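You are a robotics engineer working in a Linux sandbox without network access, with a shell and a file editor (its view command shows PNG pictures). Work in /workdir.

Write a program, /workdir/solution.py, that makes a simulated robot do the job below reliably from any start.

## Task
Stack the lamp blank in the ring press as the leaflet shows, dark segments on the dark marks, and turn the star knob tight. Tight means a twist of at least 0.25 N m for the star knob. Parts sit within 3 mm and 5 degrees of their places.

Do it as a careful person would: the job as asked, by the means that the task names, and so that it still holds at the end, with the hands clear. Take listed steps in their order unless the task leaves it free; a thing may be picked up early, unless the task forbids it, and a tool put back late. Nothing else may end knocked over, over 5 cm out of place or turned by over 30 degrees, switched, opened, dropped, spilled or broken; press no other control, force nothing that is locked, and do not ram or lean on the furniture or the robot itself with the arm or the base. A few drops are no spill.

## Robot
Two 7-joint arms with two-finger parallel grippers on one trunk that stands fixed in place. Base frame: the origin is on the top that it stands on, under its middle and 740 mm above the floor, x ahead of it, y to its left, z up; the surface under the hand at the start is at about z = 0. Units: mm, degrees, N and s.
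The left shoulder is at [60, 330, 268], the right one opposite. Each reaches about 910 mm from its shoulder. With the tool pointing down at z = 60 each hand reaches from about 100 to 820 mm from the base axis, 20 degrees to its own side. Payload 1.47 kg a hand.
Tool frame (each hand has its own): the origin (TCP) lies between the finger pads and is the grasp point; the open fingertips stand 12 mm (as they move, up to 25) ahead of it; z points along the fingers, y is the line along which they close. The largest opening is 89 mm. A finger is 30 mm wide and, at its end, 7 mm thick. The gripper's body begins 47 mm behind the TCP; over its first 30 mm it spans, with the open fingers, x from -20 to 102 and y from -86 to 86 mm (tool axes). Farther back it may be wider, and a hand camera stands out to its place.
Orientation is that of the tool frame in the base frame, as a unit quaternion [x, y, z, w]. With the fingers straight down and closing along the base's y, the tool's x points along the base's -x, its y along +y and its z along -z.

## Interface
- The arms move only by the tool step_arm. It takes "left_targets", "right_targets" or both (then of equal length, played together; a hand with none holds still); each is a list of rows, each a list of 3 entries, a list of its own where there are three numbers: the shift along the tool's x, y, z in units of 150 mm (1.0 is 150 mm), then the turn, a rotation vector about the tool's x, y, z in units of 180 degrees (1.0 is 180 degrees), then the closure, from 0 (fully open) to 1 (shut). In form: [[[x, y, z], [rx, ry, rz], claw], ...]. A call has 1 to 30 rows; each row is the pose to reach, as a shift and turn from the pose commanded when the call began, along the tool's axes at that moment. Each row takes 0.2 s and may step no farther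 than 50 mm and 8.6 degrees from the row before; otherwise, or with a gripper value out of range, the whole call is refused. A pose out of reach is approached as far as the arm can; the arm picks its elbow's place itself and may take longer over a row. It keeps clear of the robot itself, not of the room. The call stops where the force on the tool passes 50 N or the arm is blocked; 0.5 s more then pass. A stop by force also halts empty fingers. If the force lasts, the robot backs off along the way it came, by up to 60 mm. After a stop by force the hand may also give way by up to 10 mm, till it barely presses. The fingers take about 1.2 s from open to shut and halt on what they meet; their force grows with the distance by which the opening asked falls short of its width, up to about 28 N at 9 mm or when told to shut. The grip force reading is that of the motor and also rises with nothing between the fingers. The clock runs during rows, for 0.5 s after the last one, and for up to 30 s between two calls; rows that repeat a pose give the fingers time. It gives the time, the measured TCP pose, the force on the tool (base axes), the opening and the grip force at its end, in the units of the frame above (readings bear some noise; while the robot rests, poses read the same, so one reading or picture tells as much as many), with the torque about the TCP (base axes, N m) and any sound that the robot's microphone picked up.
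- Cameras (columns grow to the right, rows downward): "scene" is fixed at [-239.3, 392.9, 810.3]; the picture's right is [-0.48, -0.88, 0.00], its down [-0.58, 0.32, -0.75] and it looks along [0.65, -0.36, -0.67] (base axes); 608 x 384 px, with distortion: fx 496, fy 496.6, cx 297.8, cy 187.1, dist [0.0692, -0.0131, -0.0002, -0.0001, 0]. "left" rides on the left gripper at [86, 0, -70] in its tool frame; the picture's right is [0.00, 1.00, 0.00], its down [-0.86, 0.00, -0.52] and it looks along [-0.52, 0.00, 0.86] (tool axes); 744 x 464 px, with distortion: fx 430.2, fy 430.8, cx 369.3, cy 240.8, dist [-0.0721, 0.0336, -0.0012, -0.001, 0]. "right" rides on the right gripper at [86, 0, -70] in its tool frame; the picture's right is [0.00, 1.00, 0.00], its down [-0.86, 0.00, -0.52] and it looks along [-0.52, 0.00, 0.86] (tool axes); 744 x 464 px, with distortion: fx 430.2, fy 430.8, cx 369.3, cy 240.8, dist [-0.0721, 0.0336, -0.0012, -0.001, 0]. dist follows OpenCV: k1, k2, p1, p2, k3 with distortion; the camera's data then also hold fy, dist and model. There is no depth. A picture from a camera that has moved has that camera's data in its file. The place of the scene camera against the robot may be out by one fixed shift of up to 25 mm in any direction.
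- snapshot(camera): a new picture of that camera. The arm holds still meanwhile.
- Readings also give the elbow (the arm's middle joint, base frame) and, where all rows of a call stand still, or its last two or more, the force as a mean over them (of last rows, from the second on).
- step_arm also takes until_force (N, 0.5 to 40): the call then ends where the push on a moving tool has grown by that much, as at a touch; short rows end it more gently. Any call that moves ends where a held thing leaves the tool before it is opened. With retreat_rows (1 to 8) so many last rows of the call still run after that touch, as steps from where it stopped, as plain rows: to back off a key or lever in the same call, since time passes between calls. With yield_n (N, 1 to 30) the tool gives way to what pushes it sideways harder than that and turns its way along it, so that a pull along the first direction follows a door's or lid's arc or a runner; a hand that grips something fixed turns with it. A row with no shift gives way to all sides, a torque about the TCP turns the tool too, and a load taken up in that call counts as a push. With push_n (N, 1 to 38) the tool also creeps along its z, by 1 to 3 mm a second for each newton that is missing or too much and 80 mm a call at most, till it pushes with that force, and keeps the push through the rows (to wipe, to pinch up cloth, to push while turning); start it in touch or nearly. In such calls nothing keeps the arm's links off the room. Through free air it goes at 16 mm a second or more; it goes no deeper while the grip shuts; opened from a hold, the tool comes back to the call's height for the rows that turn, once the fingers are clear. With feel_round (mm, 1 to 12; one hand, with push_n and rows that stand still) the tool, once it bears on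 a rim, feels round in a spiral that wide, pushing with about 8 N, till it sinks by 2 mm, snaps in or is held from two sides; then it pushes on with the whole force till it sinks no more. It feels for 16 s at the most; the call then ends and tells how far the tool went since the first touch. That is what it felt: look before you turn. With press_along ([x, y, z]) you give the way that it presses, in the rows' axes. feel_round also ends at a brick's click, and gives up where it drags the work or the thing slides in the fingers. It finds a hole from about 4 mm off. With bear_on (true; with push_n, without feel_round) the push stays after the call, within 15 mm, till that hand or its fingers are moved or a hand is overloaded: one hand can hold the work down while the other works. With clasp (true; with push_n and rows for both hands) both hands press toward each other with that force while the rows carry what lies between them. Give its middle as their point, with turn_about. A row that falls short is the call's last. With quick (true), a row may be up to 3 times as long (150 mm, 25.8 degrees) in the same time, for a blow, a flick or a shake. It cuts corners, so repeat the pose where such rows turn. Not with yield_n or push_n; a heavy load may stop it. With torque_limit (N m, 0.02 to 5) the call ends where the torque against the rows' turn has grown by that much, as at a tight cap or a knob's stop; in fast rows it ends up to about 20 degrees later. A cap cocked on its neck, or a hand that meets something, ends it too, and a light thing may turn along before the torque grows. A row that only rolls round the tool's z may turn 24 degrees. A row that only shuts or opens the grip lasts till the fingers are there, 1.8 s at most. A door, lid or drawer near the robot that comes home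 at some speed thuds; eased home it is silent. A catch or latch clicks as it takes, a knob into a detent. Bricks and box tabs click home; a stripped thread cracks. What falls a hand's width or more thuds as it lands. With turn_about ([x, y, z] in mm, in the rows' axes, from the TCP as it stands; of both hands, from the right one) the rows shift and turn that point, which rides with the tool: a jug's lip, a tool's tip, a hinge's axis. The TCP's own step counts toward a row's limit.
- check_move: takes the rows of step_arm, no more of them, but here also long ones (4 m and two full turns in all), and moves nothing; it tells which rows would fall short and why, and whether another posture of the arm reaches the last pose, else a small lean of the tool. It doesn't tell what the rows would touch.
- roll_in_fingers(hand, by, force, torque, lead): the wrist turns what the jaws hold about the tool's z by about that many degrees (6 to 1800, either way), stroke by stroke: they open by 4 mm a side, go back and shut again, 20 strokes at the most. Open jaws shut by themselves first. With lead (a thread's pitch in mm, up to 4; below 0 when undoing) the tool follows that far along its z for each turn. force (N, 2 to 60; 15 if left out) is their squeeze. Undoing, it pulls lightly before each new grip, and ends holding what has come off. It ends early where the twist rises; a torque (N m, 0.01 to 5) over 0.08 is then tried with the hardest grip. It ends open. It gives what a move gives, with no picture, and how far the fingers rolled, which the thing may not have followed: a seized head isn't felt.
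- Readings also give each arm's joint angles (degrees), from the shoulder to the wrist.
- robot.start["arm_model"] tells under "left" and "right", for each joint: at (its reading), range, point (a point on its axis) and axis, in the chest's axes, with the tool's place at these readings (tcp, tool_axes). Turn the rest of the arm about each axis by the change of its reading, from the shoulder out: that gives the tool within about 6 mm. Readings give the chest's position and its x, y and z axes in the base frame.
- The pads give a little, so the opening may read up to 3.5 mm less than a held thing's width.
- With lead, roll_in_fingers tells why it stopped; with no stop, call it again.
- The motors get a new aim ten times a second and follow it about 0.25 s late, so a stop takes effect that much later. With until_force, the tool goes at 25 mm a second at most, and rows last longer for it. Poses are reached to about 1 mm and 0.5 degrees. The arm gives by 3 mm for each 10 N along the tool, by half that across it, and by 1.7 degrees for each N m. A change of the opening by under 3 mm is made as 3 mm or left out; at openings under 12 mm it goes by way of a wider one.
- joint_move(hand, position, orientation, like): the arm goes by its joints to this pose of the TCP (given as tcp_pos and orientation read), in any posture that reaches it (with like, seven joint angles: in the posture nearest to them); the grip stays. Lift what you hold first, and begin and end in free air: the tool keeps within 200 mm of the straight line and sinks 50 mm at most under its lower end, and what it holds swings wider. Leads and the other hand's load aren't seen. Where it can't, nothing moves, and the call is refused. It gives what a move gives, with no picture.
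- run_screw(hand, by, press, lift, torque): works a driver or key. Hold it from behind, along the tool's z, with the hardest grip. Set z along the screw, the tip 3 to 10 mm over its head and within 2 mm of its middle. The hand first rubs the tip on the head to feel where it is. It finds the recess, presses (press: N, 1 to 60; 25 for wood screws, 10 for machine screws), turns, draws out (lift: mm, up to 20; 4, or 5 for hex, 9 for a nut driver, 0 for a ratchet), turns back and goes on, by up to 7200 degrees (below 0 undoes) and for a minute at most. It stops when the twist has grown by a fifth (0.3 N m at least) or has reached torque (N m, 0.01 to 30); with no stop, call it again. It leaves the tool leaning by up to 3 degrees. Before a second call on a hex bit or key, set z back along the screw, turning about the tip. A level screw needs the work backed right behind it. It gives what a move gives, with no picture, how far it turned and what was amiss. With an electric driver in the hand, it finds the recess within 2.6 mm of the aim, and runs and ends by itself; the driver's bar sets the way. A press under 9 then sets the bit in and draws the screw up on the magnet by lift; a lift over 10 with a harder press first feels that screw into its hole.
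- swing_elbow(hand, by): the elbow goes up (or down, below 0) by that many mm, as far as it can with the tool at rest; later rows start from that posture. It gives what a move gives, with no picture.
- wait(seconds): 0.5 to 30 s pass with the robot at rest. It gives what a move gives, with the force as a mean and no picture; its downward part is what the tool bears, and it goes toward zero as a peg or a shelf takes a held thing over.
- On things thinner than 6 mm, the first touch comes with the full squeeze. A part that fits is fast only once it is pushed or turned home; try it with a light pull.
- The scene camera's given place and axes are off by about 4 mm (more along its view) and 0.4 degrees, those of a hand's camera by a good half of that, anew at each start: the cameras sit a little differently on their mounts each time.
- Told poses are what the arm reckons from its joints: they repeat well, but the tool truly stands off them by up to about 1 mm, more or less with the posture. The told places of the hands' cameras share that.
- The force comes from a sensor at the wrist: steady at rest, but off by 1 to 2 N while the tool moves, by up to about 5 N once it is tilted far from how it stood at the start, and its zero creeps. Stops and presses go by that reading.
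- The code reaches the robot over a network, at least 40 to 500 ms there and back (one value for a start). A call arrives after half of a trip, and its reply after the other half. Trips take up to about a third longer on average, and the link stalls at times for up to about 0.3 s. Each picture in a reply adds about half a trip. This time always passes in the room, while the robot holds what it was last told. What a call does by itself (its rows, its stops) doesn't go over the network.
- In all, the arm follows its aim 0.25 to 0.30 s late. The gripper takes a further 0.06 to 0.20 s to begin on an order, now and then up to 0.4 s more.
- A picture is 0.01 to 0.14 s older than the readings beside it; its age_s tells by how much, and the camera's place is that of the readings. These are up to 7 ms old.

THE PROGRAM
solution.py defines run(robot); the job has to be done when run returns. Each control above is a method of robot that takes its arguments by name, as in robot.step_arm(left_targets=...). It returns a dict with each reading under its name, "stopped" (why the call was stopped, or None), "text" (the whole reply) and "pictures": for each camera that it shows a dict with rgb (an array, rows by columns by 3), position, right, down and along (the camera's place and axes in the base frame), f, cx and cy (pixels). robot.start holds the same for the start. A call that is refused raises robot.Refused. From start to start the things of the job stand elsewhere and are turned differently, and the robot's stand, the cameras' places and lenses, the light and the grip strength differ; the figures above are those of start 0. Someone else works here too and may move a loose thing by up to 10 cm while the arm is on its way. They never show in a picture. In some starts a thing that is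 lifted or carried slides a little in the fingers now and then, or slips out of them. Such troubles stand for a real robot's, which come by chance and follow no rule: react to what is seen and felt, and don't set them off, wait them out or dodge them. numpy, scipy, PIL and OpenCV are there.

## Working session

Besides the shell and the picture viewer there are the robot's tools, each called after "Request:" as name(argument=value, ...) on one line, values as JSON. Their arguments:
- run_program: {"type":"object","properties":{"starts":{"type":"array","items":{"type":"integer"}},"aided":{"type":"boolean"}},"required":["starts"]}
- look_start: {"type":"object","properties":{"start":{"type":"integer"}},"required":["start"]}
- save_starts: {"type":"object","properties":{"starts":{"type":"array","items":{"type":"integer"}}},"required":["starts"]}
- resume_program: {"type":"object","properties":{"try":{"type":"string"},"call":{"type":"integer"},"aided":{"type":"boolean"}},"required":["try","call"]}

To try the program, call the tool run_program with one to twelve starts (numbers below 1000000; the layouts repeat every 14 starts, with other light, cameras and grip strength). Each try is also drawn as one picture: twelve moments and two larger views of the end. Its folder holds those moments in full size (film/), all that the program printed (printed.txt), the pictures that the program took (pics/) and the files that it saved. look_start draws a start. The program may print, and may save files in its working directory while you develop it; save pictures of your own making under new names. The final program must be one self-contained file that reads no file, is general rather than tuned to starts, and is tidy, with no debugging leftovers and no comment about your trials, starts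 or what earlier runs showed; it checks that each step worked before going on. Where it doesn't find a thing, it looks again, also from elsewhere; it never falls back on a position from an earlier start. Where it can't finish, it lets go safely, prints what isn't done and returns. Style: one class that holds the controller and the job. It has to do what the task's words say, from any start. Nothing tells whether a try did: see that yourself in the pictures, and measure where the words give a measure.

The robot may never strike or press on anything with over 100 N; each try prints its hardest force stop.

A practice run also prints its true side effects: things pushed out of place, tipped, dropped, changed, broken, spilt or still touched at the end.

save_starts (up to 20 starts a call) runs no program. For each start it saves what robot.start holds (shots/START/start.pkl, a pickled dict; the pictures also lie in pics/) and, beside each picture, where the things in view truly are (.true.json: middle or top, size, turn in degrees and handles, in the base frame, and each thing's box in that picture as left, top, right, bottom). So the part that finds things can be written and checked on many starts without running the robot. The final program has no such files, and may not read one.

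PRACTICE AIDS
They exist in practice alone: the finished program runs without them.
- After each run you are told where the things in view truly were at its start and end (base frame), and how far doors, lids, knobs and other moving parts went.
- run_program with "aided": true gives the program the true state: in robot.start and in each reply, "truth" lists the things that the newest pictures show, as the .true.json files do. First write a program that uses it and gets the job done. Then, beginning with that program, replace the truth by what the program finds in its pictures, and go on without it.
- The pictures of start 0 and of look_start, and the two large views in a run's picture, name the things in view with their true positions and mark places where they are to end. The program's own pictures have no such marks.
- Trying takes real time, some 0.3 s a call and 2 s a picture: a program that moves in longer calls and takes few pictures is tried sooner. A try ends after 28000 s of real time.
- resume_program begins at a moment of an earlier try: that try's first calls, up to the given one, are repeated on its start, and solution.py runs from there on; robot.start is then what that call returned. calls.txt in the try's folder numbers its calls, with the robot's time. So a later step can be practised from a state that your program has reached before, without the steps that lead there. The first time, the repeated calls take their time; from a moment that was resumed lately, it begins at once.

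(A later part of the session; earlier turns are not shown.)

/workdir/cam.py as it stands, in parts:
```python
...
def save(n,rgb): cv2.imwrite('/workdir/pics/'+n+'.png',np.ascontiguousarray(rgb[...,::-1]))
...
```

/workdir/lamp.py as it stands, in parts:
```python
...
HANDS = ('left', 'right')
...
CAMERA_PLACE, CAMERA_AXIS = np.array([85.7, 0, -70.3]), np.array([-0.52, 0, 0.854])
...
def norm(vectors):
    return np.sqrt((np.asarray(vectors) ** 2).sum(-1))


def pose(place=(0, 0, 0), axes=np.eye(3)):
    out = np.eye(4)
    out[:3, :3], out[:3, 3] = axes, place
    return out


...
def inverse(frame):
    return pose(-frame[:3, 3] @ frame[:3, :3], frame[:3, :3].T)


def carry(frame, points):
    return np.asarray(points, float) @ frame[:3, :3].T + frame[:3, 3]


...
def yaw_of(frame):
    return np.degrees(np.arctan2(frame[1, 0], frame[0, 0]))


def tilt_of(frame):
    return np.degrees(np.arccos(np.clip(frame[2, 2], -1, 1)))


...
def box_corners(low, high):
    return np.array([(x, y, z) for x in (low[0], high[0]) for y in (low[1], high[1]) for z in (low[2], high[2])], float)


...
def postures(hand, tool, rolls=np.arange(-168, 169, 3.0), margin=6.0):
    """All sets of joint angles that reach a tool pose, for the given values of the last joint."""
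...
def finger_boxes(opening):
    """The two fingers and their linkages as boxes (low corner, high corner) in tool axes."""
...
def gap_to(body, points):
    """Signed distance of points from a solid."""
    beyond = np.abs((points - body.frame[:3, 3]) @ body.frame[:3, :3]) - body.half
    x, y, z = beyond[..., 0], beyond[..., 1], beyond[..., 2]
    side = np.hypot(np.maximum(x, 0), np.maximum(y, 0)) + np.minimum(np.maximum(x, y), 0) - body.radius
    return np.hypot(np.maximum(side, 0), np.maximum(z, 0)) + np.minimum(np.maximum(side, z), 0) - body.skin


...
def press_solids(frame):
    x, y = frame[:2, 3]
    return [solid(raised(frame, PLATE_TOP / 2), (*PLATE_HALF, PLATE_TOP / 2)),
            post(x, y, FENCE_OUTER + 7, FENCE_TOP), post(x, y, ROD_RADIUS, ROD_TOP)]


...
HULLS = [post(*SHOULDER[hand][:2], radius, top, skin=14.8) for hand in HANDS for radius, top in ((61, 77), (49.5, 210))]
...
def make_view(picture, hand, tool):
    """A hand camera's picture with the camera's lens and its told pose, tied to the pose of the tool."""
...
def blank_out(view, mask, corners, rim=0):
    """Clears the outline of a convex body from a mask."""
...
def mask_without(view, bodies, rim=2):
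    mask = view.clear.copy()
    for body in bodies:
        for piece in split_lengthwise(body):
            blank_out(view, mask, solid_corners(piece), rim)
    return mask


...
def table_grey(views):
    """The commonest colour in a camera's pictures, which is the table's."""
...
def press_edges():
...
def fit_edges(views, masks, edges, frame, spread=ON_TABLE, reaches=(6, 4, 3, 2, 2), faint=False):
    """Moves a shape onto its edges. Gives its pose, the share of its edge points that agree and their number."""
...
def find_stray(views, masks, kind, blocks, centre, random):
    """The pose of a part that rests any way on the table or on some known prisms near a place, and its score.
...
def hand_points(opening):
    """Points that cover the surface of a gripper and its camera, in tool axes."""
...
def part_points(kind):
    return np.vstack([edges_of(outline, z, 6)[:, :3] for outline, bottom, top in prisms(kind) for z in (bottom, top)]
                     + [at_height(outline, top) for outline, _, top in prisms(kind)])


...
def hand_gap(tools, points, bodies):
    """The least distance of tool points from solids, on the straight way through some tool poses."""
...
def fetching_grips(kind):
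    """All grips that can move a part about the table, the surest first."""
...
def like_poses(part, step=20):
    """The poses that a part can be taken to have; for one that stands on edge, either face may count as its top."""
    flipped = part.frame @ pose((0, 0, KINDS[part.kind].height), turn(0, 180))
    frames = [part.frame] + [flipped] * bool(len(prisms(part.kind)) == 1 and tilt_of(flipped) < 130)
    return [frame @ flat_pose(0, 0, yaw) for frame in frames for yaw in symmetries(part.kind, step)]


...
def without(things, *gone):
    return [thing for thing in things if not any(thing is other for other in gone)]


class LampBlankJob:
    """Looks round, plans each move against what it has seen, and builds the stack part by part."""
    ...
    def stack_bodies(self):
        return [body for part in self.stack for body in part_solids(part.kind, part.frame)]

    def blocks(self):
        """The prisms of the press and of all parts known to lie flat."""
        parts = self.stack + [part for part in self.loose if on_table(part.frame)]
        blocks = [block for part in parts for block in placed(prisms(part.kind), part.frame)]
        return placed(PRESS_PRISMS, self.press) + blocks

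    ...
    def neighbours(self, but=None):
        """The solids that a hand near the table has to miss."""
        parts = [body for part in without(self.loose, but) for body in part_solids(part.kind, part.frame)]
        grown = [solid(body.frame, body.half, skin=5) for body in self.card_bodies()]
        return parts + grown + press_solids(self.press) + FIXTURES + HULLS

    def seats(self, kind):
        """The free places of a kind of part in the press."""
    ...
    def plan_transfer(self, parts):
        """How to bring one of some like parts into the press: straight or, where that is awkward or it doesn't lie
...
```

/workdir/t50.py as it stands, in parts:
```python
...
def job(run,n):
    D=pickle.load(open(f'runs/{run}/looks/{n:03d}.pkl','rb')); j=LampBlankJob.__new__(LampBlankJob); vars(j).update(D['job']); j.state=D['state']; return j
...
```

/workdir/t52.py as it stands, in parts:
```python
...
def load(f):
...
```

View /workdir/runs/052_start240/film.png

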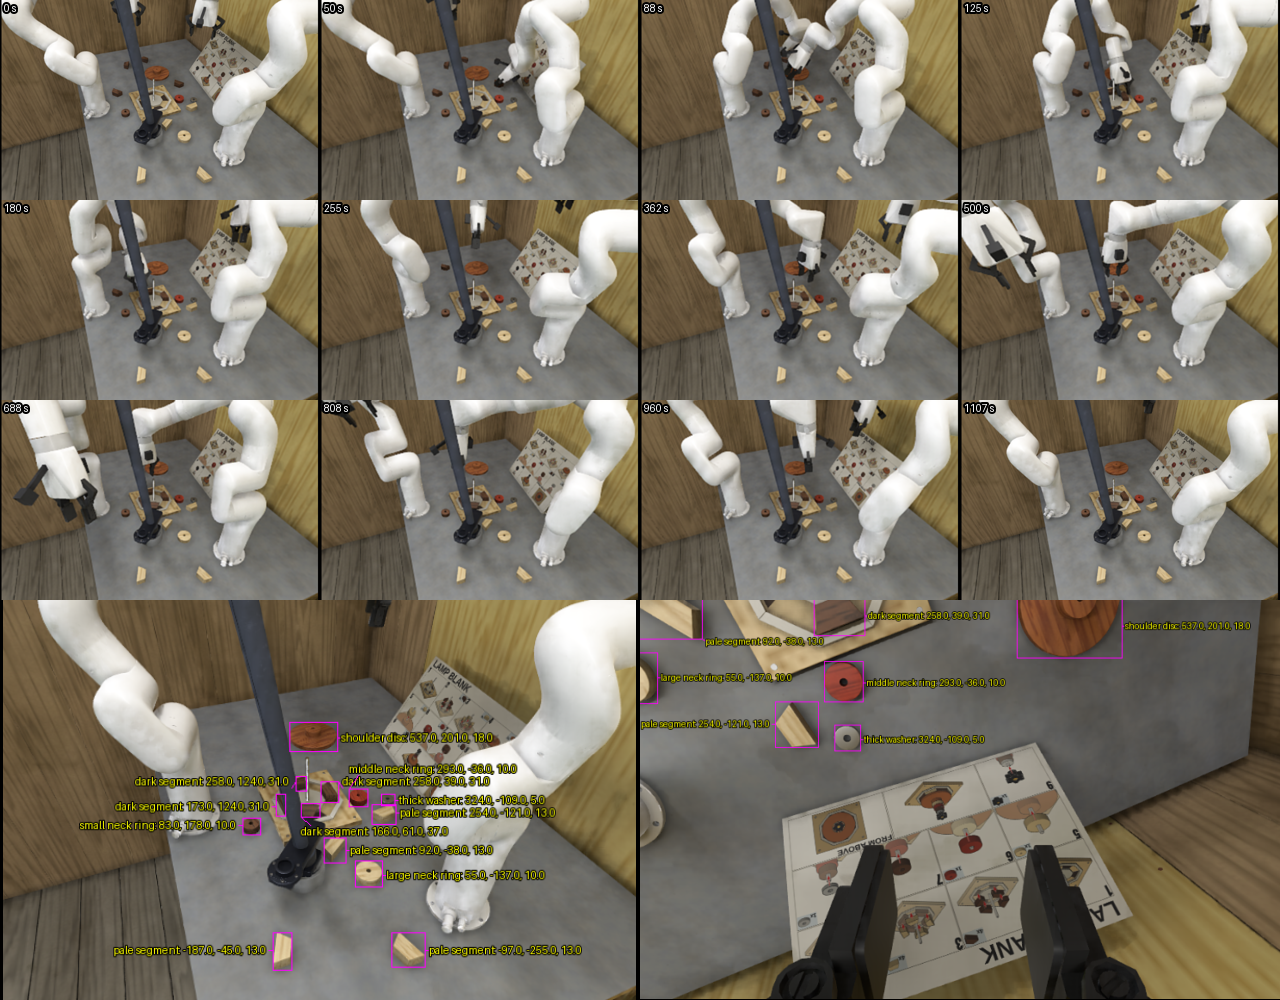

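View /workdir/runs/052_start235/film.png

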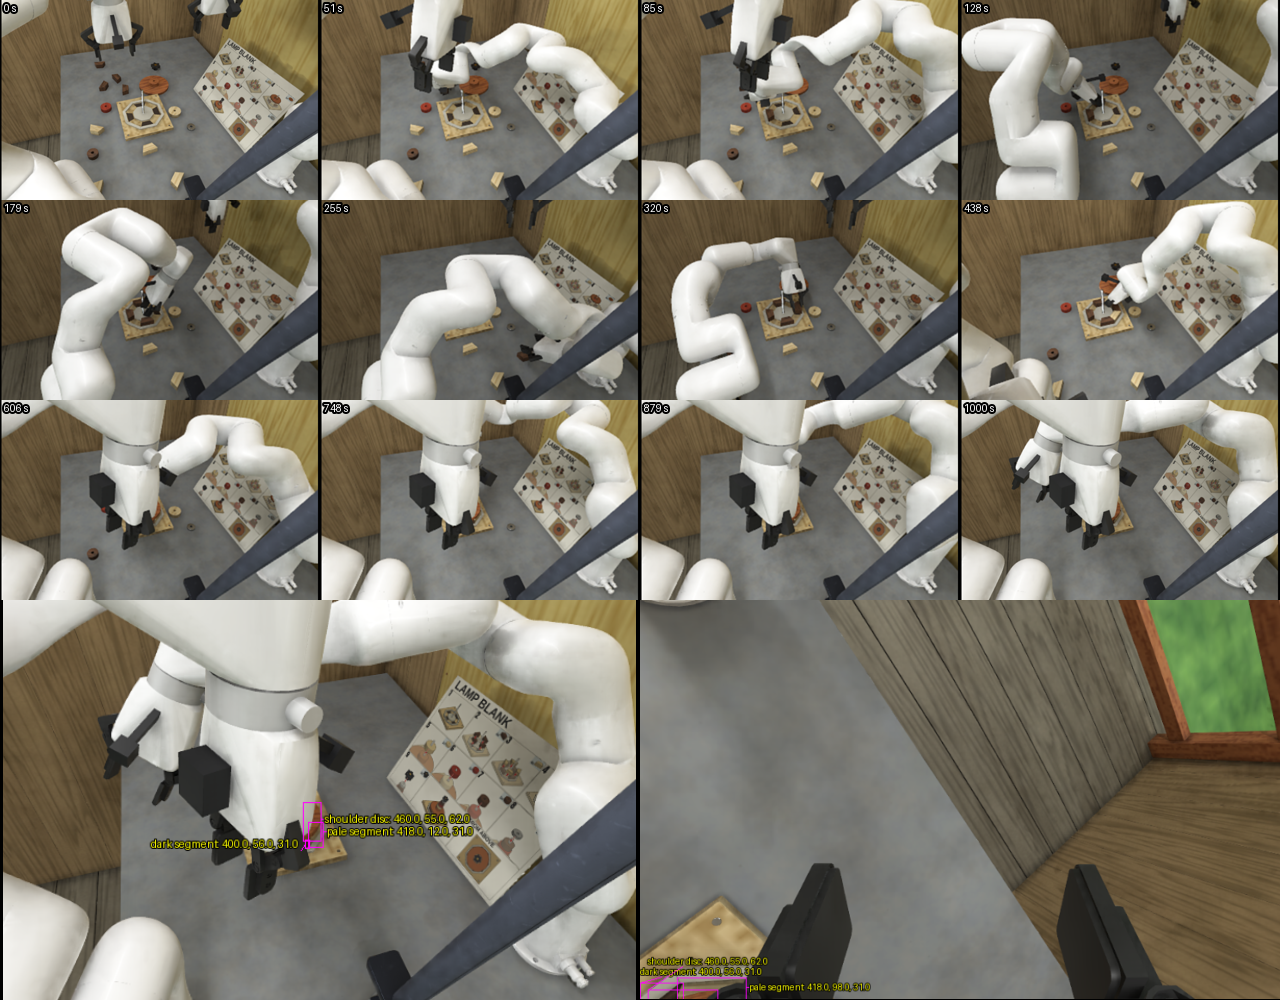

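```bash
cd /workdir; ls runs/052_start240/pics/*.png | wc -l; cat dev.py stub.py
```

```text
112
"""Development wrapper: logging, saved looks, saved states for resume."""
import sys,time,pickle,os,json,traceback,functools
sys.path.insert(0,'/workdir')
import numpy as np
import lamp
from lamp import *
np.set_printoptions(precision=1,suppress=True,linewidth=200)
LOG=open('log.txt','w'); MOVES=open('moves.txt','w'); T0=time.time()
def log(*a): print(*a,file=LOG,flush=True)
def fmt(T):
    return 'None' if T is None else f'({T[0,3]:.1f},{T[1,3]:.1f},{T[2,3]:.1f} y{yaw_of(T):.1f} t{tilt_of(T):.1f})'
class Spy:
    def __init__(s,robot): s.r=robot; s.start=robot.start; s.Refused=robot.Refused; s.n=0; s.last=robot.start; s.truth=robot.start.get('truth'); s.pic=None
    def __getattr__(s,name):
        f=getattr(s.r,name)
        def call(**k):
            s.n+=1
            try: o=f(**k)
            except s.r.Refused as e:
                log(f'  #{s.n} {name} REFUSED {e}')
                if name=='joint_move':
                    j=JOB[0]; h=k['hand']; print(json.dumps([s.n,h,list(j.joints(h)),list(k['like']),None,0,list(j.joints(HANDS[h=='left']))]),file=MOVES,flush=True); line=np.linspace(j.joints(h),k['like'],12); g=j.gauge(h)(line); T=link_frames(h,line)[0][:,6]
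                    log('     from',j.joints(h),'to',np.array(k['like']),'p',np.array(k['position']),f'slack {g.min():.0f} idx{g.min(0).argmin()} sink{T[[0,-1],2].min()-T[:,2].min():.0f}')
                raise
            if 'truth' in o: s.truth=o['truth']
            if name=='snapshot': s.pic=o['pictures'][k['camera']]; return o
            s.last=o
            h=k.get('hand') or ('left' if 'left_targets' in k else 'right')
            ex={a:b for a,b in k.items() if a not in('press_along','left_targets','right_targets','position','orientation','like','hand')}
            rows=len(k.get(h+'_targets',[]))
            extra=[l for l in o['text'].split('\n') if l and not any(l.startswith(x) for x in('t:','left_','right_','chest','truth','right joints','left joints','stopped in'))]
            if name=='joint_move':
                ex='dq%.0f'%np.abs(np.array(o[h+'_joint angles'])-k['like']).max()
                print(json.dumps([s.n,h,list(JOB[0].joints(h)),list(k['like']),o[h+'_joint angles'],o['t']-JOB[0].state['t'],list(JOB[0].joints(HANDS[h=='left']))]),file=MOVES,flush=True)
            log(f"  #{s.n} t{o['t']:.0f} {name[:5]} {h[0]} {rows or ''} {ex or ''} p{np.array(o[h+'_tcp_pos'])} F{np.array(o[h+'_wrist_force'])} M{np.array(o[h+'_wrist_torque'])*100} op{o[h+'_opening']} g{o[h+'_grip_force']}",('STOP '+str(o['stopped']).split(';')[0]) if o['stopped'] else '',' | '.join(extra)[:400])
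            j=JOB[0]
            if j is not None and j.sides is not None:
                j.state=o; g=make_gauge(h,j.room_bodies(h)+j.table_bodies()[-2:]*(j.card is not None),j.carried(h)[:0],all_balls(HANDS[h=='left'],j.joints(HANDS[h=='left']),j.carried(HANDS[h=='left'])))(j.joints(h))[0]
                if g.min()<-10: log(f'   NEAR {g.min():.0f} idx{g.argmin()} J{j.joints(h)}')
            return o
        return call
def state(j): return {k:v for k,v in vars(j).items() if k not in('robot','state','survey') and not callable(v)}
def short(x):
    if isinstance(x,np.ndarray): return fmt(x) if x.shape==(4,4) else str(x) if x.size<9 else f'arr{x.shape}'
    if isinstance(x,Record):
        if hasattr(x,'rgb'): return 'view'
        if hasattr(x,'grip'): return f'plan[{x.hand} {short(x.part)} lean{x.grip.lean} w{x.grip.width} play{x.play} c{getattr(x,"total",0):.0f} spot{short(x.spot)}]'
        if hasattr(x,'kind'): return x.kind+fmt(x.frame)
        if hasattr(x,'cost'): return f'opts{len(x.cost)} c{x.cost.min():.0f}'
        return 'rec'
    if isinstance(x,(list,tuple)) and len(x)>12: return f'list{len(x)}'
    if isinstance(x,(list,tuple)): return '['+' '.join(map(short,x))+']'
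    if isinstance(x,float): return f'{x:.2f}'
    return str(x)
def trace(owner,name,enter=False,skip=1):
    f=getattr(owner,name)
    @functools.wraps(f)
    def g(*a,**k):
        t=time.time()
        if enter: log(f'{name}({" ".join(map(short,a[skip:]))}) real{time.time()-T0:.0f}')
        r=f(*a,**k)
        log(f' {name}{"" if enter else short(a[skip:])} -> {short(r)}'+(f' [{time.time()-t:.0f}s]' if time.time()-t>3 else '')); return r
    setattr(owner,name,g)
J=LampBlankJob
for n in('pick','put_in','search','tighten_anew'): trace(J,n,True)
for n in('plan_transfer','touch_down','sight_press','forget','suspect','thread_on','seat_segment','screw_on','leave_seated','carry_to','find_rod','tighten','examine','note','lose','move_card','return_card'):
    if hasattr(J,n): trace(J,n)
_tr=J.travel
def travel(s,hand,options):
    r=_tr(s,hand,options)
    if r is None:
        log(' TRAVEL FAILED',hand); pickle.dump((state(s),{k:x for k,x in s.state.items() if k not in('pictures','text')},hand,options),open(f'travel{s.robot.n}.pkl','wb'))
    return r
J.travel=travel
_look=J.look; LOOKS=[]
def look(s,hand,picture=None):
    v=_look(s,hand,picture); r=s.robot
    LOOKS.append(pickle.dumps(dict(n=r.n,hand=hand,caller=sys._getframe(1).f_code.co_name,pic={k:x for k,x in r.pic.items() if k!='rgb'},job=state(s),state={k:x for k,x in s.state.items() if k not in('pictures','text')},truth=r.truth)))
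    os.makedirs('looks',exist_ok=True); open(f'looks/{r.n:03d}.pkl','wb').write(LOOKS.pop()); cv2.imwrite(f'looks/{r.n:03d}.png',r.pic['rgb'][...,::-1])
    log(f'  #{r.n} look {hand} by {sys._getframe(1).f_code.co_name}'); return v
J.look=look
_la=lamp.lies_at
def lies_at(view,mask,kind,seat):
    o,_,top=prisms(kind)[-1]; f,sh,c=fit_edges([view],[mask],edges_of(o,top,2.5),seat,(3,3,0.3,1e-3,1e-3,4),(6,4,3,2,2),faint=True)
    r=_la(view,mask,kind,seat); log(f' lies_at {r} share{sh:.2f} n{c} off{apart(f,seat):.1f}',fmt(seat),true_near(kind,seat)); return r
lamp.lies_at=lies_at
_fh=lamp.fit_hold
def fit_hold(view,kind,in_tool):
    r=_fh(view,kind,in_tool); tool=view.tool
    d=None if r is None else np.r_[r[:3,3]-in_tool[:3,3],Rotation.from_matrix(r[:3,:3]@in_tool[:3,:3].T).as_rotvec(degrees=True)]
    log(' fit_hold change',d,'world',fmt(tool@(in_tool if r is None else r)),true_near(kind,tool@in_tool)); return r
lamp.fit_hold=fit_hold
_fc=lamp.find_card
def find_card(views,masks):
    F=_fc(views,masks); log(' find_card',len(views),None if F is None else fmt(F@inverse(TENT)),'was',None if JOB[0].card is None else fmt(JOB[0].card@inverse(TENT)),None if F is None else carry(F,(-96.5,0,132.5)),true_near('leaflet',F) if F is not None else ''); return F
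lamp.find_card=find_card
_fs=lamp.find_stray
def find_stray(views,masks,kind,blocks,centre,random):
    F,s=_fs(views,masks,kind,blocks,centre,random); log(f' find_stray {kind} views{len(views)} score {s:.2f}',fmt(F),'c',carry(F,(0,0,KINDS[kind].height/2)),true_near(kind,F)); return F,s
lamp.find_stray=find_stray
SPY=[None]; JOB=[None]
def true_near(kind,F):
    T=SPY[0].truth
    if not T: return ''
    T=T['things'] if isinstance(T,dict) else T
    T=[t for t in T if t['name'][:4]==kind[:4] or kind=='washer' and 'washer' in t['name']]
    if not T: return 'true: none'
    t=min(T,key=lambda t:norm(np.array(t['centre'])-F[:3,3])); return f"true {t['centre']} yaw{wrap(t['yaw']-90*('segm' in kind)):.0f} tilt{t['tilt']}"
_ts=J.take_stock
def take_stock(s,views):
    before={id(p):p.frame for p in s.loose}; keep=list(s.loose); r=_ts(s,views)
    for p in s.loose:
        if id(p) not in before: log('  new',short(p),true_near(p.kind,p.frame))
        elif before[id(p)] is not p.frame: log('  upd',short(p),f'by {apart(p.frame,before[id(p)]):.1f}',true_near(p.kind,p.frame))
    return r
J.take_stock=take_stock
STUCK=[]
_np=J.next_part
def next_part(s):
    os.makedirs('states',exist_ok=True); pickle.dump(state(s),open(f'states/{s.robot.n:03d}.pkl','wb'))
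    log(f'=== state {s.robot.n} stack {len(s.stack)} loose {len(s.loose)} unseen {s.unseen.sum():.0f}')
    if len(s.stack)>=CONF.get('stop',99): raise RuntimeError('dev stop')
    STUCK.append(len(s.stack))
    if STUCK.count(len(s.stack))>CONF.get('stuck',12): raise RuntimeError('dev stuck')
    return _np(s)
J.next_part=next_part
_ct=J.carry_to; DROPS=[]; RNG=[None]
def carry_to(s,spot):
    """chaos: drop the part on purpose, to practise finding it"""
    c=CONF.get('chaos'); held=s.held; h=held.hand
    if c and spot is None and len(s.stack) not in DROPS and len(s.stack) in c.get('at',range(14)):
        if RNG[0] is None: RNG[0]=np.random.default_rng(int(abs(s.press[0,3]*100))+c.get('seed',0))
        r=RNG[0]; DROPS.append(len(s.stack))
        if r.random()<c.get('p',0.6):
            for _ in range(40):
                near=r.random()<c.get('near',0.6); a=r.uniform(0,6.28); d=r.uniform(45,150) if near else r.uniform(150,330)
                if held.kind=='shoulder disc': d+=70
                xy=s.press[:2,3]+d*np.array([np.cos(a),np.sin(a)])
                H=relief(s.blocks(),np.r_[xy,0],60)[35:85,35:85].max()
                tilt=r.uniform(0,25 if held.kind=='shoulder disc' else 75)*(r.random()<0.85); b=r.uniform(0,360)
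                rest=pose(axes=turn(2,b)@turn(0,tilt)@turn(2,-b)); rest=raised(rest,-carry(rest,part_points(held.kind))[:,2].min())
                sp=flat_pose(*xy,r.uniform(0,360),H+r.uniform(15,40))
                if hand_gap([sp@rest],part_points(held.kind),s.neighbours()+s.stack_bodies()+TRUNK)<8: continue
                o=s.plan_put(Record(**{**vars(held),'rest':rest}),sp)
                if not o or o.cost.min()>120: continue
                if min(carry(w[-1]@inverse(held.frame),hand_points(held.width+20))[:,2].min() for w in o.ways)<10: continue
                i=s.travel(h,o)
                if i is None: break
                s.slide(h,o.ways[o.index[i]][-1]@inverse(held.frame),step=12,until_force=6); log('CHAOS drop',held.kind,fmt(sp@rest))
                s.set_jaws(h,held.width+25); s.lift_to(h,s.tool(h)[2,3]+HOVER); s.lose(held); return None
            if not s.holds(): s.lose(held); return None
    return _ct(s,spot)
J.carry_to=carry_to
_ti=J.tighten
SKIPPED=[]
def tighten(s,hand):
    if not SKIPPED and any(os.getcwd().endswith(f'start{k}') for k in CONF.get('skip_tighten',())):
        SKIPPED.append(1); s.held=None; log('SKIPPED tighten'); return False
    log('  tighten from',s.joints(hand)); r=_ti(s,hand); log('  tighten to',s.joints(hand))
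    if r and CONF.get('probe'):
        def yaw():
            s.robot.snapshot(camera=hand); T=s.robot.truth; T=T['things'] if isinstance(T,dict) else T
            return [t['yaw'] for t in T if 'knob' in t['name']]
        s.new_stroke(hand,s.tool(hand)[:3,3]); out=[(0,yaw(),s.state[hand+'_wrist_torque'][2])]; w=s.wound(hand)
        for k in range(7):
            s.roll(hand,1.0+0.5*k,step=0.25); m=s.state[hand+'_wrist_torque'][2]; out.append((round(s.wound(hand)-w,1),yaw(),m))
        log('PROBE',out)
    return r
J.tighten=tighten
CONF=json.load(open('/workdir/conf.json'))
def run(robot):
    spy=SPY[0]=Spy(robot); j=JOB[0]=J(spy)
    if CONF.get('state') and robot.start['t']>0:
        vars(j).update(pickle.load(open(CONF['state'],'rb'))); spy.n=int(os.path.basename(CONF['state'])[:3]); j.survey=lambda:True
        if 'left_tcp_pos' not in j.state: j.state=spy.wait(seconds=0.5)
    try:
        if CONF.get('script'): exec(open(CONF['script']).read(),{**globals(),'j':j,'robot':spy})
        else: j.run()
    except RuntimeError as e: log('ABORT',e)
    except Exception: log(traceback.format_exc()); print(traceback.format_exc()[-200:])
    log('END stack',len(j.stack),f'real {time.time()-T0:.0f}s'); print('stack',len(j.stack),f'real {time.time()-T0:.0f}')
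import sys; sys.path.insert(0,'/workdir')
from dev import run
```

```bash
cd /workdir && cat > sheet.py <<'EOF'
from PIL import Image, ImageDraw
import glob,sys
W,H=248,155
cells=[]
for arg in sys.argv[1:]:
    run,a,b=arg.split(':'); a,b=int(a),int(b)
    fs=[f for f in sorted(glob.glob(f'runs/{run}/pics/*.png')) if a<=int(f.split('/')[-1].split('_')[0])<=b]
    for i in range(0,len(fs),8): cells.append([(run[-3:],f) for f in fs[i:i+8]])
s=Image.new('RGB',(8*W,len(cells)*H))
for y,row in enumerate(cells):
    for x,(n,f) in enumerate(row):
        im=Image.open(f).convert('RGB').resize((W,H)); ImageDraw.Draw(im).text((3,3),f'{n} '+f.split('/')[-1][:-4],fill='yellow'); s.paste(im,(x*W,y*H))
s.save('pics/sheet.png'); print(s.size)
EOF
python3 sheet.py 052_start240:100:300 052_start235:400:500; ls runs/052_start240/pics/*.png | sed 's/.*\///' | tr '\n' ' '
```

```text
(1984, 930)
000_left.png 000_right.png 000_scene.png 001_left.png 003_left.png 006_left.png 008_left.png 009_right.png 012_right.png 014_right.png 017_right.png 023_right.png 029_right.png 034_right.png 045_right.png 052_left.png 059_left.png 073_left.png 084_left.png 090_left.png 096_left.png 106_left.png 116_left.png 136_right.png 142_right.png 146_right.png 166_left.png 171_left.png 189_right.png 201_right.png 203_right.png 205_right.png 214_left.png 218_left.png 220_left.png 229_right.png 231_right.png 233_right.png 241_left.png 243_left.png 253_right.png 262_left.png 266_left.png 268_left.png 278_right.png 280_right.png 282_right.png 286_right.png 291_right.png 293_right.png 302_left.png 305_left.png 307_left.png 316_right.png 318_right.png 320_right.png 322_right.png 329_left.png 331_left.png 333_left.png 341_right.png 343_right.png 345_right.png 354_left.png 362_right.png 364_right.png 367_right.png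 369_right.png 378_left.png 380_left.png 383_left.png 389_right.png 391_right.png 393_right.png 395_right.png 402_left.png 404_left.png 409_right.png 412_right.png 415_right.png 417_right.png 420_right.png 422_right.png 425_right.png 428_right.png 431_right.png 433_right.png 436_right.png 438_right.png 440_right.png 443_right.png 446_right.png 448_right.png 451_right.png 453_right.png 455_right.png 462_left.png 465_left.png 472_right.png 474_right.png 476_right.png 478_right.png 487_left.png 489_left.png 496_right.png 498_right.png 500_right.png 502_right.png 511_left.png 513_left.png 519_right.png 521_right.png 
```

View /workdir/pics/sheet.png

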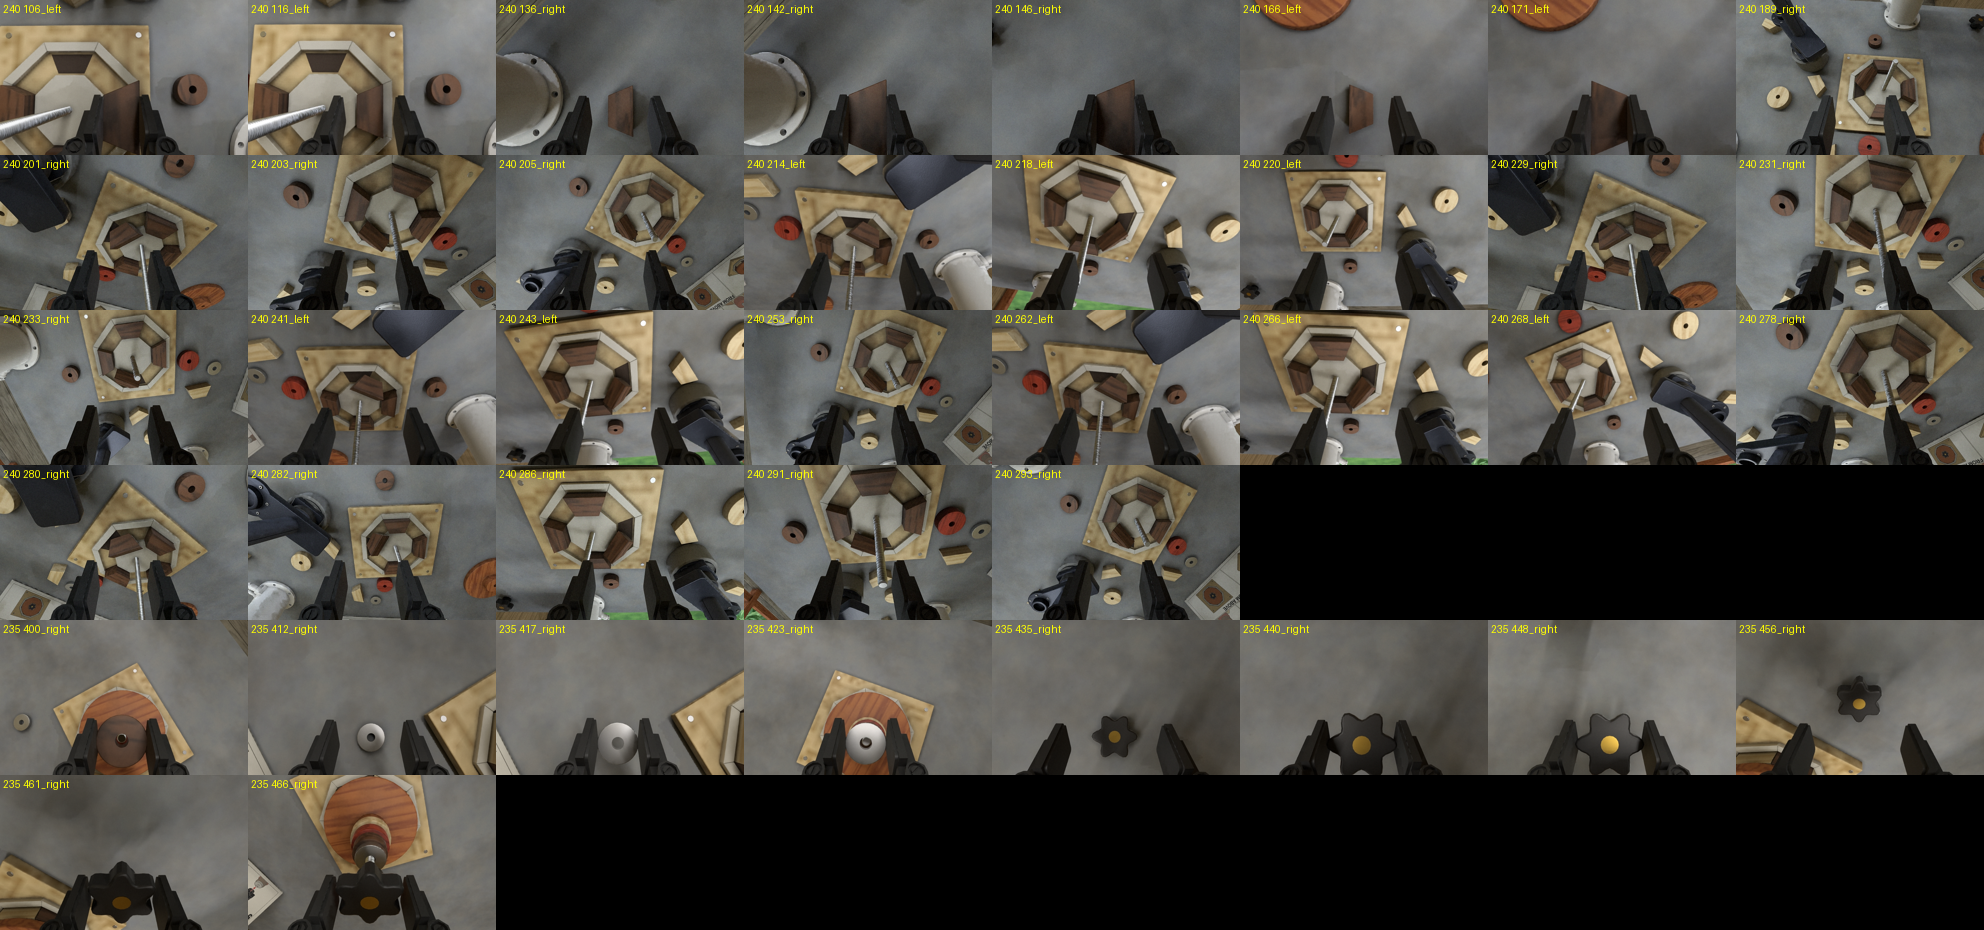

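```bash
cd /workdir && cat t50.py; ls -d runs/050_* runs/049_* runs/048_* runs/047_* | tr '\n' ' '
```

```text
import sys,pickle,glob,numpy as np,time
from lamp import *
np.set_printoptions(precision=0,suppress=True,linewidth=200)
def job(run,n):
    D=pickle.load(open(f'runs/{run}/looks/{n:03d}.pkl','rb')); j=LampBlankJob.__new__(LampBlankJob); vars(j).update(D['job']); j.state=D['state']; return j
if __name__=='__main__':
    for run in ('048_start148','048_start141','048_start146','048_start142','047_start126','047_start125'):
        st=[f for f in sorted(glob.glob(f'runs/{run}/states/*.pkl')) if len(pickle.load(open(f,'rb'))['stack'])==13][0]
        n=int(st[-7:-4]); look=max(int(f[-7:-4]) for f in glob.glob(f'runs/{run}/looks/*.pkl') if int(f[-7:-4])<=n)
        j=job(run,look); vars(j).update(pickle.load(open(st,'rb')))
        j.state={**j.state,'left_joint angles':[76.2,-30.5,-40.8,107.1,-19.4,96.6,-142.6],'right_joint angles':[55.3,-17.3,-16.6,101.6,-5,95.1,-141]}
        for h in HANDS:
            o=j.plan_put(load_of(h,'star knob',fitting_grips('star knob')[0])); print(run,h,o and (o.cost.min().round(),o.joints[o.cost.argmin()]))
        t=time.time(); p=j.plan_transfer([p for p in j.loose if p.kind=='star knob']); print('  plan',p.hand,p.total.round(),p.spot is not None and p.spot[:2,3],f'{time.time()-t:.0f}s')
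    j=job('048_start143',509); views=[]
    def look_from(tools,tolls):
        best=[]
        for h in HANDS:
            o=j.approaches(h,[[t] for t in tools],50,[],tolls=tolls)
            if o: k=o.cost.argmin(); best.append((o.cost[k],h,tools[o.index[k]]))
        c,h,t=min(best,key=lambda b:b[0]); print(c.round(),h,carry(t,CAMERA_PLACE),t[:3,:3]@CAMERA_AXIS*10); return 0,Record(frame=pose(carry(t,CAMERA_PLACE)))
    j.look_from=look_from
    for card in (j.card,flat_pose(775,-248,180)@TENT):
        j.card=card; views=[]
        for _ in range(4): views.append(j.look_aside(raised(j.card,15)[:3,3],views,380))
runs/047_start124 runs/047_start125 runs/047_start126 runs/047_start127 runs/047_start128 runs/047_start129 runs/047_start130 runs/047_start131 runs/047_start132 runs/047_start133 runs/047_start134 runs/047_start135 runs/048_start136 runs/048_start137 runs/048_start138 runs/048_start139 runs/048_start140 runs/048_start141 runs/048_start142 runs/048_start143 runs/048_start144 runs/048_start146 runs/048_start147 runs/048_start148 runs/049_start149 runs/049_start150 runs/049_start155 runs/049_start156 runs/049_start157 runs/049_start160 runs/049_start162 runs/049_start169 runs/049_start171 runs/049_start176 runs/049_start185 runs/049_start190 runs/050_start143 runs/050_start155 runs/050_start156 runs/050_start157 runs/050_start197 runs/050_start198 runs/050_start199 runs/050_start202 runs/050_start203 runs/050_start204 runs/050_start211 runs/050_start212 ## CONTEXT 4
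```

View /workdir/runs/052_start240/pics/241_left.png

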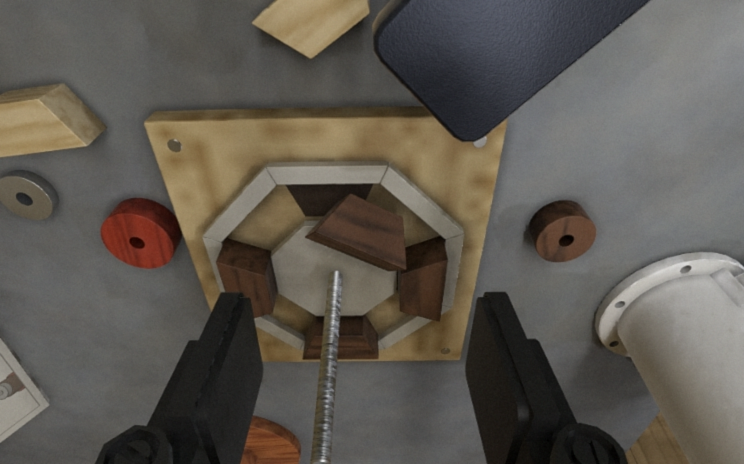

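```bash
cd /workdir && cat > t57.py <<'EOF'
import pickle,glob,json,numpy as np,time,cv2
from lamp import *
from t50 import job
np.set_printoptions(precision=1,suppress=True,linewidth=200)
run='050_start156'
st=[f for f in sorted(glob.glob(f'runs/{run}/states/*.pkl')) if len(pickle.load(open(f,'rb'))['stack'])==3][0]
n=int(st[-7:-4]); look=max(int(f[-7:-4]) for f in glob.glob(f'runs/{run}/looks/*.pkl') if int(f[-7:-4])<=n)
j=job(run,look); vars(j).update(pickle.load(open(st,'rb')))
print(j.press,[p.frame[:3,3] for p in j.stack],[(p.kind,p.frame[:2,3]) for p in j.loose])
j.stack=[]; seats=j.seats('dark segment'); j.stack=[Record(kind='dark segment',frame=s) for s in seats if norm(s[:2,3]-(173,38))>20]
j.loose=[p for p in j.loose if p.kind!='dark segment']
camR=np.array([[0,1,0],[-0.854,0,-0.52],[-0.52,0,0.854]]).T
views=[]
for name in ('241_left','243_left','229_right','231_right'):
    p=json.load(open(f'runs/052_start240/pics/{name}.json')); p['rgb']=cv2.imread(f'runs/052_start240/pics/{name}.png')[...,::-1]
    R=np.array([p['right'],p['down'],p['along']]).T@camR.T; u,_,v=np.linalg.svd(R); R=u@v
    tool=pose(np.array(p['position'])-R@CAMERA_PLACE,R); h=name.split('_')[1]
    v=make_view(p,h,tool); v.rgb/=table_grey([v])
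    for box in finger_boxes(60): blank_out(v,v.clear,carry(tool,box_corners(*box)),8)
    m=mask_without(v,press_solids(j.press)[2:]+j.stack_bodies())
    f,sh,c=fit_edges([v],[m],press_edges(),j.press,(8,8,3,1e-3,1e-3,2),(12,9,6,4,3,2,2)); print(name,sh,c,f[:3,3]-j.press[:3,3])
    v.frame=j.press@inverse(f)@v.frame; views.append(v)
masks=[mask_without(v,press_solids(j.press)[2:]) for v in views]
F,s=find_stray(views,masks,'dark segment',j.blocks(),np.array([166,61,37.]),np.random.default_rng(0))
print(s,carry(F,(0,0,13)),yaw_of(F),tilt_of(F),F)
part=Record(kind='dark segment',frame=F,seen_from=300,seen_in=None); j.loose.append(part)
pickle.dump((vars(j),part),open('st/stray240.pkl','wb'))
EOF
python3 t57.py
```

```text
[[  0.7  -0.7   0.  215.2]
 [  0.7   0.7   0.   81.4]
 [  0.    0.    1.    0. ]
 [  0.    0.    0.    1. ]] [array([257.3,  39.2,  18. ]), array([173. ,  39.2,  18. ]), array([257.7, 123.7,  18. ])] [('shoulder disc', array([481.3, 174.9])), ('dark segment', array([199.4, 303.1])), ('star knob', array([252.6, 500.1])), ('pale segment', array([ -99.4, -255.8])), ('large ring', array([  53.1, -137.4])), ('small ring', array([ 81.8, 178.6])), ('pale segment', array([ 90. , -38.1])), ('pale segment', array([ 252.7, -120.7])), ('middle ring', array([290.8, -35.5])), ('washer', array([ 321.4, -109.5])), ('pale segment', array([-189.5,  -44.2]))]
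241_left 0.9692307692307692 126 [ 2.5 -2.7 -0.4]
243_left 0.9 126 [ 4.4  0.3 -0.4]
229_right 0.8547008547008547 100 [-2.7  1.7  2.7]
231_right 0.8757396449704142 148 [2.9 2.3 2.3]
0.7170156464262304 [165.7  61.   38.2] 14.775354435618212 49.87905024719116 [[  0.6  -0.3  -0.7 175.2]
 [  0.2   1.   -0.2  64.1]
 [  0.8   0.    0.6  29.8]
 [  0.    0.    0.    1. ]]
```

```bash
cd /workdir && cat > t58.py <<'EOF'
import pickle,numpy as np,time
from lamp import *
np.set_printoptions(precision=0,suppress=True,linewidth=200)
D,part=pickle.load(open('st/stray240.pkl','rb')); j=LampBlankJob.__new__(LampBlankJob); vars(j).update(D)
t=time.time(); p=j.plan_transfer([part]); print(p and (p.hand,p.total),time.time()-t)
bodies=j.neighbours(part)+j.stack_bodies(); names={}
for b in bodies: names[id(b)]='%d,%d,%d'%tuple(b.frame[:3,3])
points=part_points(part.kind); real=without(bodies,*HULLS)
print('own gap',hand_gap([part.frame],points,real))
rows=[]
for grip in fetching_grips(part.kind):
    for k,frame in enumerate(like_poses(part)):
        tool=frame@grip.tool
        if tool[2,2]>0.2: continue
        pts=carry(tool,hand_points(grip.width+9)); gaps=[gap_to(b,pts).min() for b in bodies]
        rows.append((min(gaps),grip.lean,grip.width,round(grip.doubt),k,tool[:3,2]*10,tool[:3,1]*10,names[id(bodies[int(np.argmin(gaps))])],[len(postures(h,tool)) for h in HANDS]))
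for r in sorted(rows,key=lambda r:-r[0])[:30]: print('%.1f'%r[0],*r[1:])
EOF
python3 t58.py
```

```text
None 0.18222332000732422
own gap -7.339815001002439
10.3 48 57.4 134 0 [  1.  -2. -10.] [-5.  8. -3.] 215,81,12 [116, 114]
8.5 48 57.4 134 0 [-0.  3. -9.] [-0.  9.  3.] 215,81,12 [143, 155]
7.9 48 62 134 0 [  0.   0. -10.] [-3. 10.  0.] 215,81,80 [143, 128]
7.2 48 57.4 110 0 [-0.  3. -9.] [-0.  9.  3.] 215,81,12 [150, 160]
7.2 56 57.4 122 0 [-2.  3. -9.] [-0.  9.  3.] 215,81,12 [153, 145]
7.1 -25 62 154 0 [ 4.  1. -9.] [  3. -10.  -0.] 172,123,31 [150, 114]
7.1 56 57.4 146 0 [-2.  3. -9.] [-0.  9.  3.] 215,81,12 [153, 143]
6.0 48 57.4 80 0 [  1.  -2. -10.] [-5.  8. -3.] 215,81,12 [129, 115]
5.5 -25 62 208 0 [ 4.  1. -9.] [  3. -10.  -0.] -10,0,78 [150, 115]
4.2 48 57.4 80 0 [-0.  3. -9.] [-0.  9.  3.] 215,81,12 [147, 165]
4.1 48 62 80 0 [  0.   0. -10.] [-3. 10.  0.] 215,81,80 [142, 125]
3.9 48 57.4 110 0 [  1.  -2. -10.] [-5.  8. -3.] 215,81,80 [117, 112]
3.2 63 57.4 157 0 [-3.  3. -9.] [-0.  9.  3.] 215,81,80 [144, 126]
2.7 48 57.4 88 0 [-0.  3. -9.] [-0.  9.  3.] 215,81,12 [148, 162]
2.7 56 57.4 100 0 [-2.  3. -9.] [-0.  9.  3.] 215,81,12 [151, 140]
2.6 38 62 120 0 [  2.   1. -10.] [-3. 10.  0.] -10,0,78 [149, 111]
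1.7 48 62 110 0 [  0.   0. -10.] [-3. 10.  0.] 215,81,80 [141, 127]
1.7 -25 57.4 154 0 [ 5. -0. -9.] [ 5. -8.  3.] -10,0,78 [153, 110]
1.4 56 57.4 92 0 [-2.  3. -9.] [-0.  9.  3.] 215,81,12 [153, 141]
1.0 48 57.4 58 0 [  1.  -2. -10.] [-5.  8. -3.] 215,81,12 [131, 115]
0.2 -25 62 132 0 [ 4.  1. -9.] [  3. -10.  -0.] 172,123,31 [148, 123]
0.1 48 62 58 0 [  0.   0. -10.] [-3. 10.  0.] 215,81,80 [139, 125]
-0.0 56 62 92 0 [ -1.  -0. -10.] [-3. 10.  0.] 215,81,80 [134, 119]
-0.1 38 62 66 0 [  2.   1. -10.] [-3. 10.  0.] -10,0,78 [149, 126]
-0.2 63 62 157 0 [ -2.  -0. -10.] [-3. 10.  0.] 215,81,80 [134, 111]
-0.4 38 62 96 0 [  2.   1. -10.] [-3. 10.  0.] -10,0,78 [149, 126]
-0.7 56 62 122 0 [ -1.  -0. -10.] [-3. 10.  0.] 215,81,80 [137, 119]
-0.7 63 62 103 0 [ -2.  -0. -10.] [-3. 10.  0.] 215,81,80 [132, 110]
-0.8 48 57.4 58 0 [-0.  3. -9.] [-0.  9.  3.] 215,81,12 [151, 154]
-0.9 48 62 88 0 [  0.   0. -10.] [-3. 10.  0.] 215,81,80 [143, 130]
```

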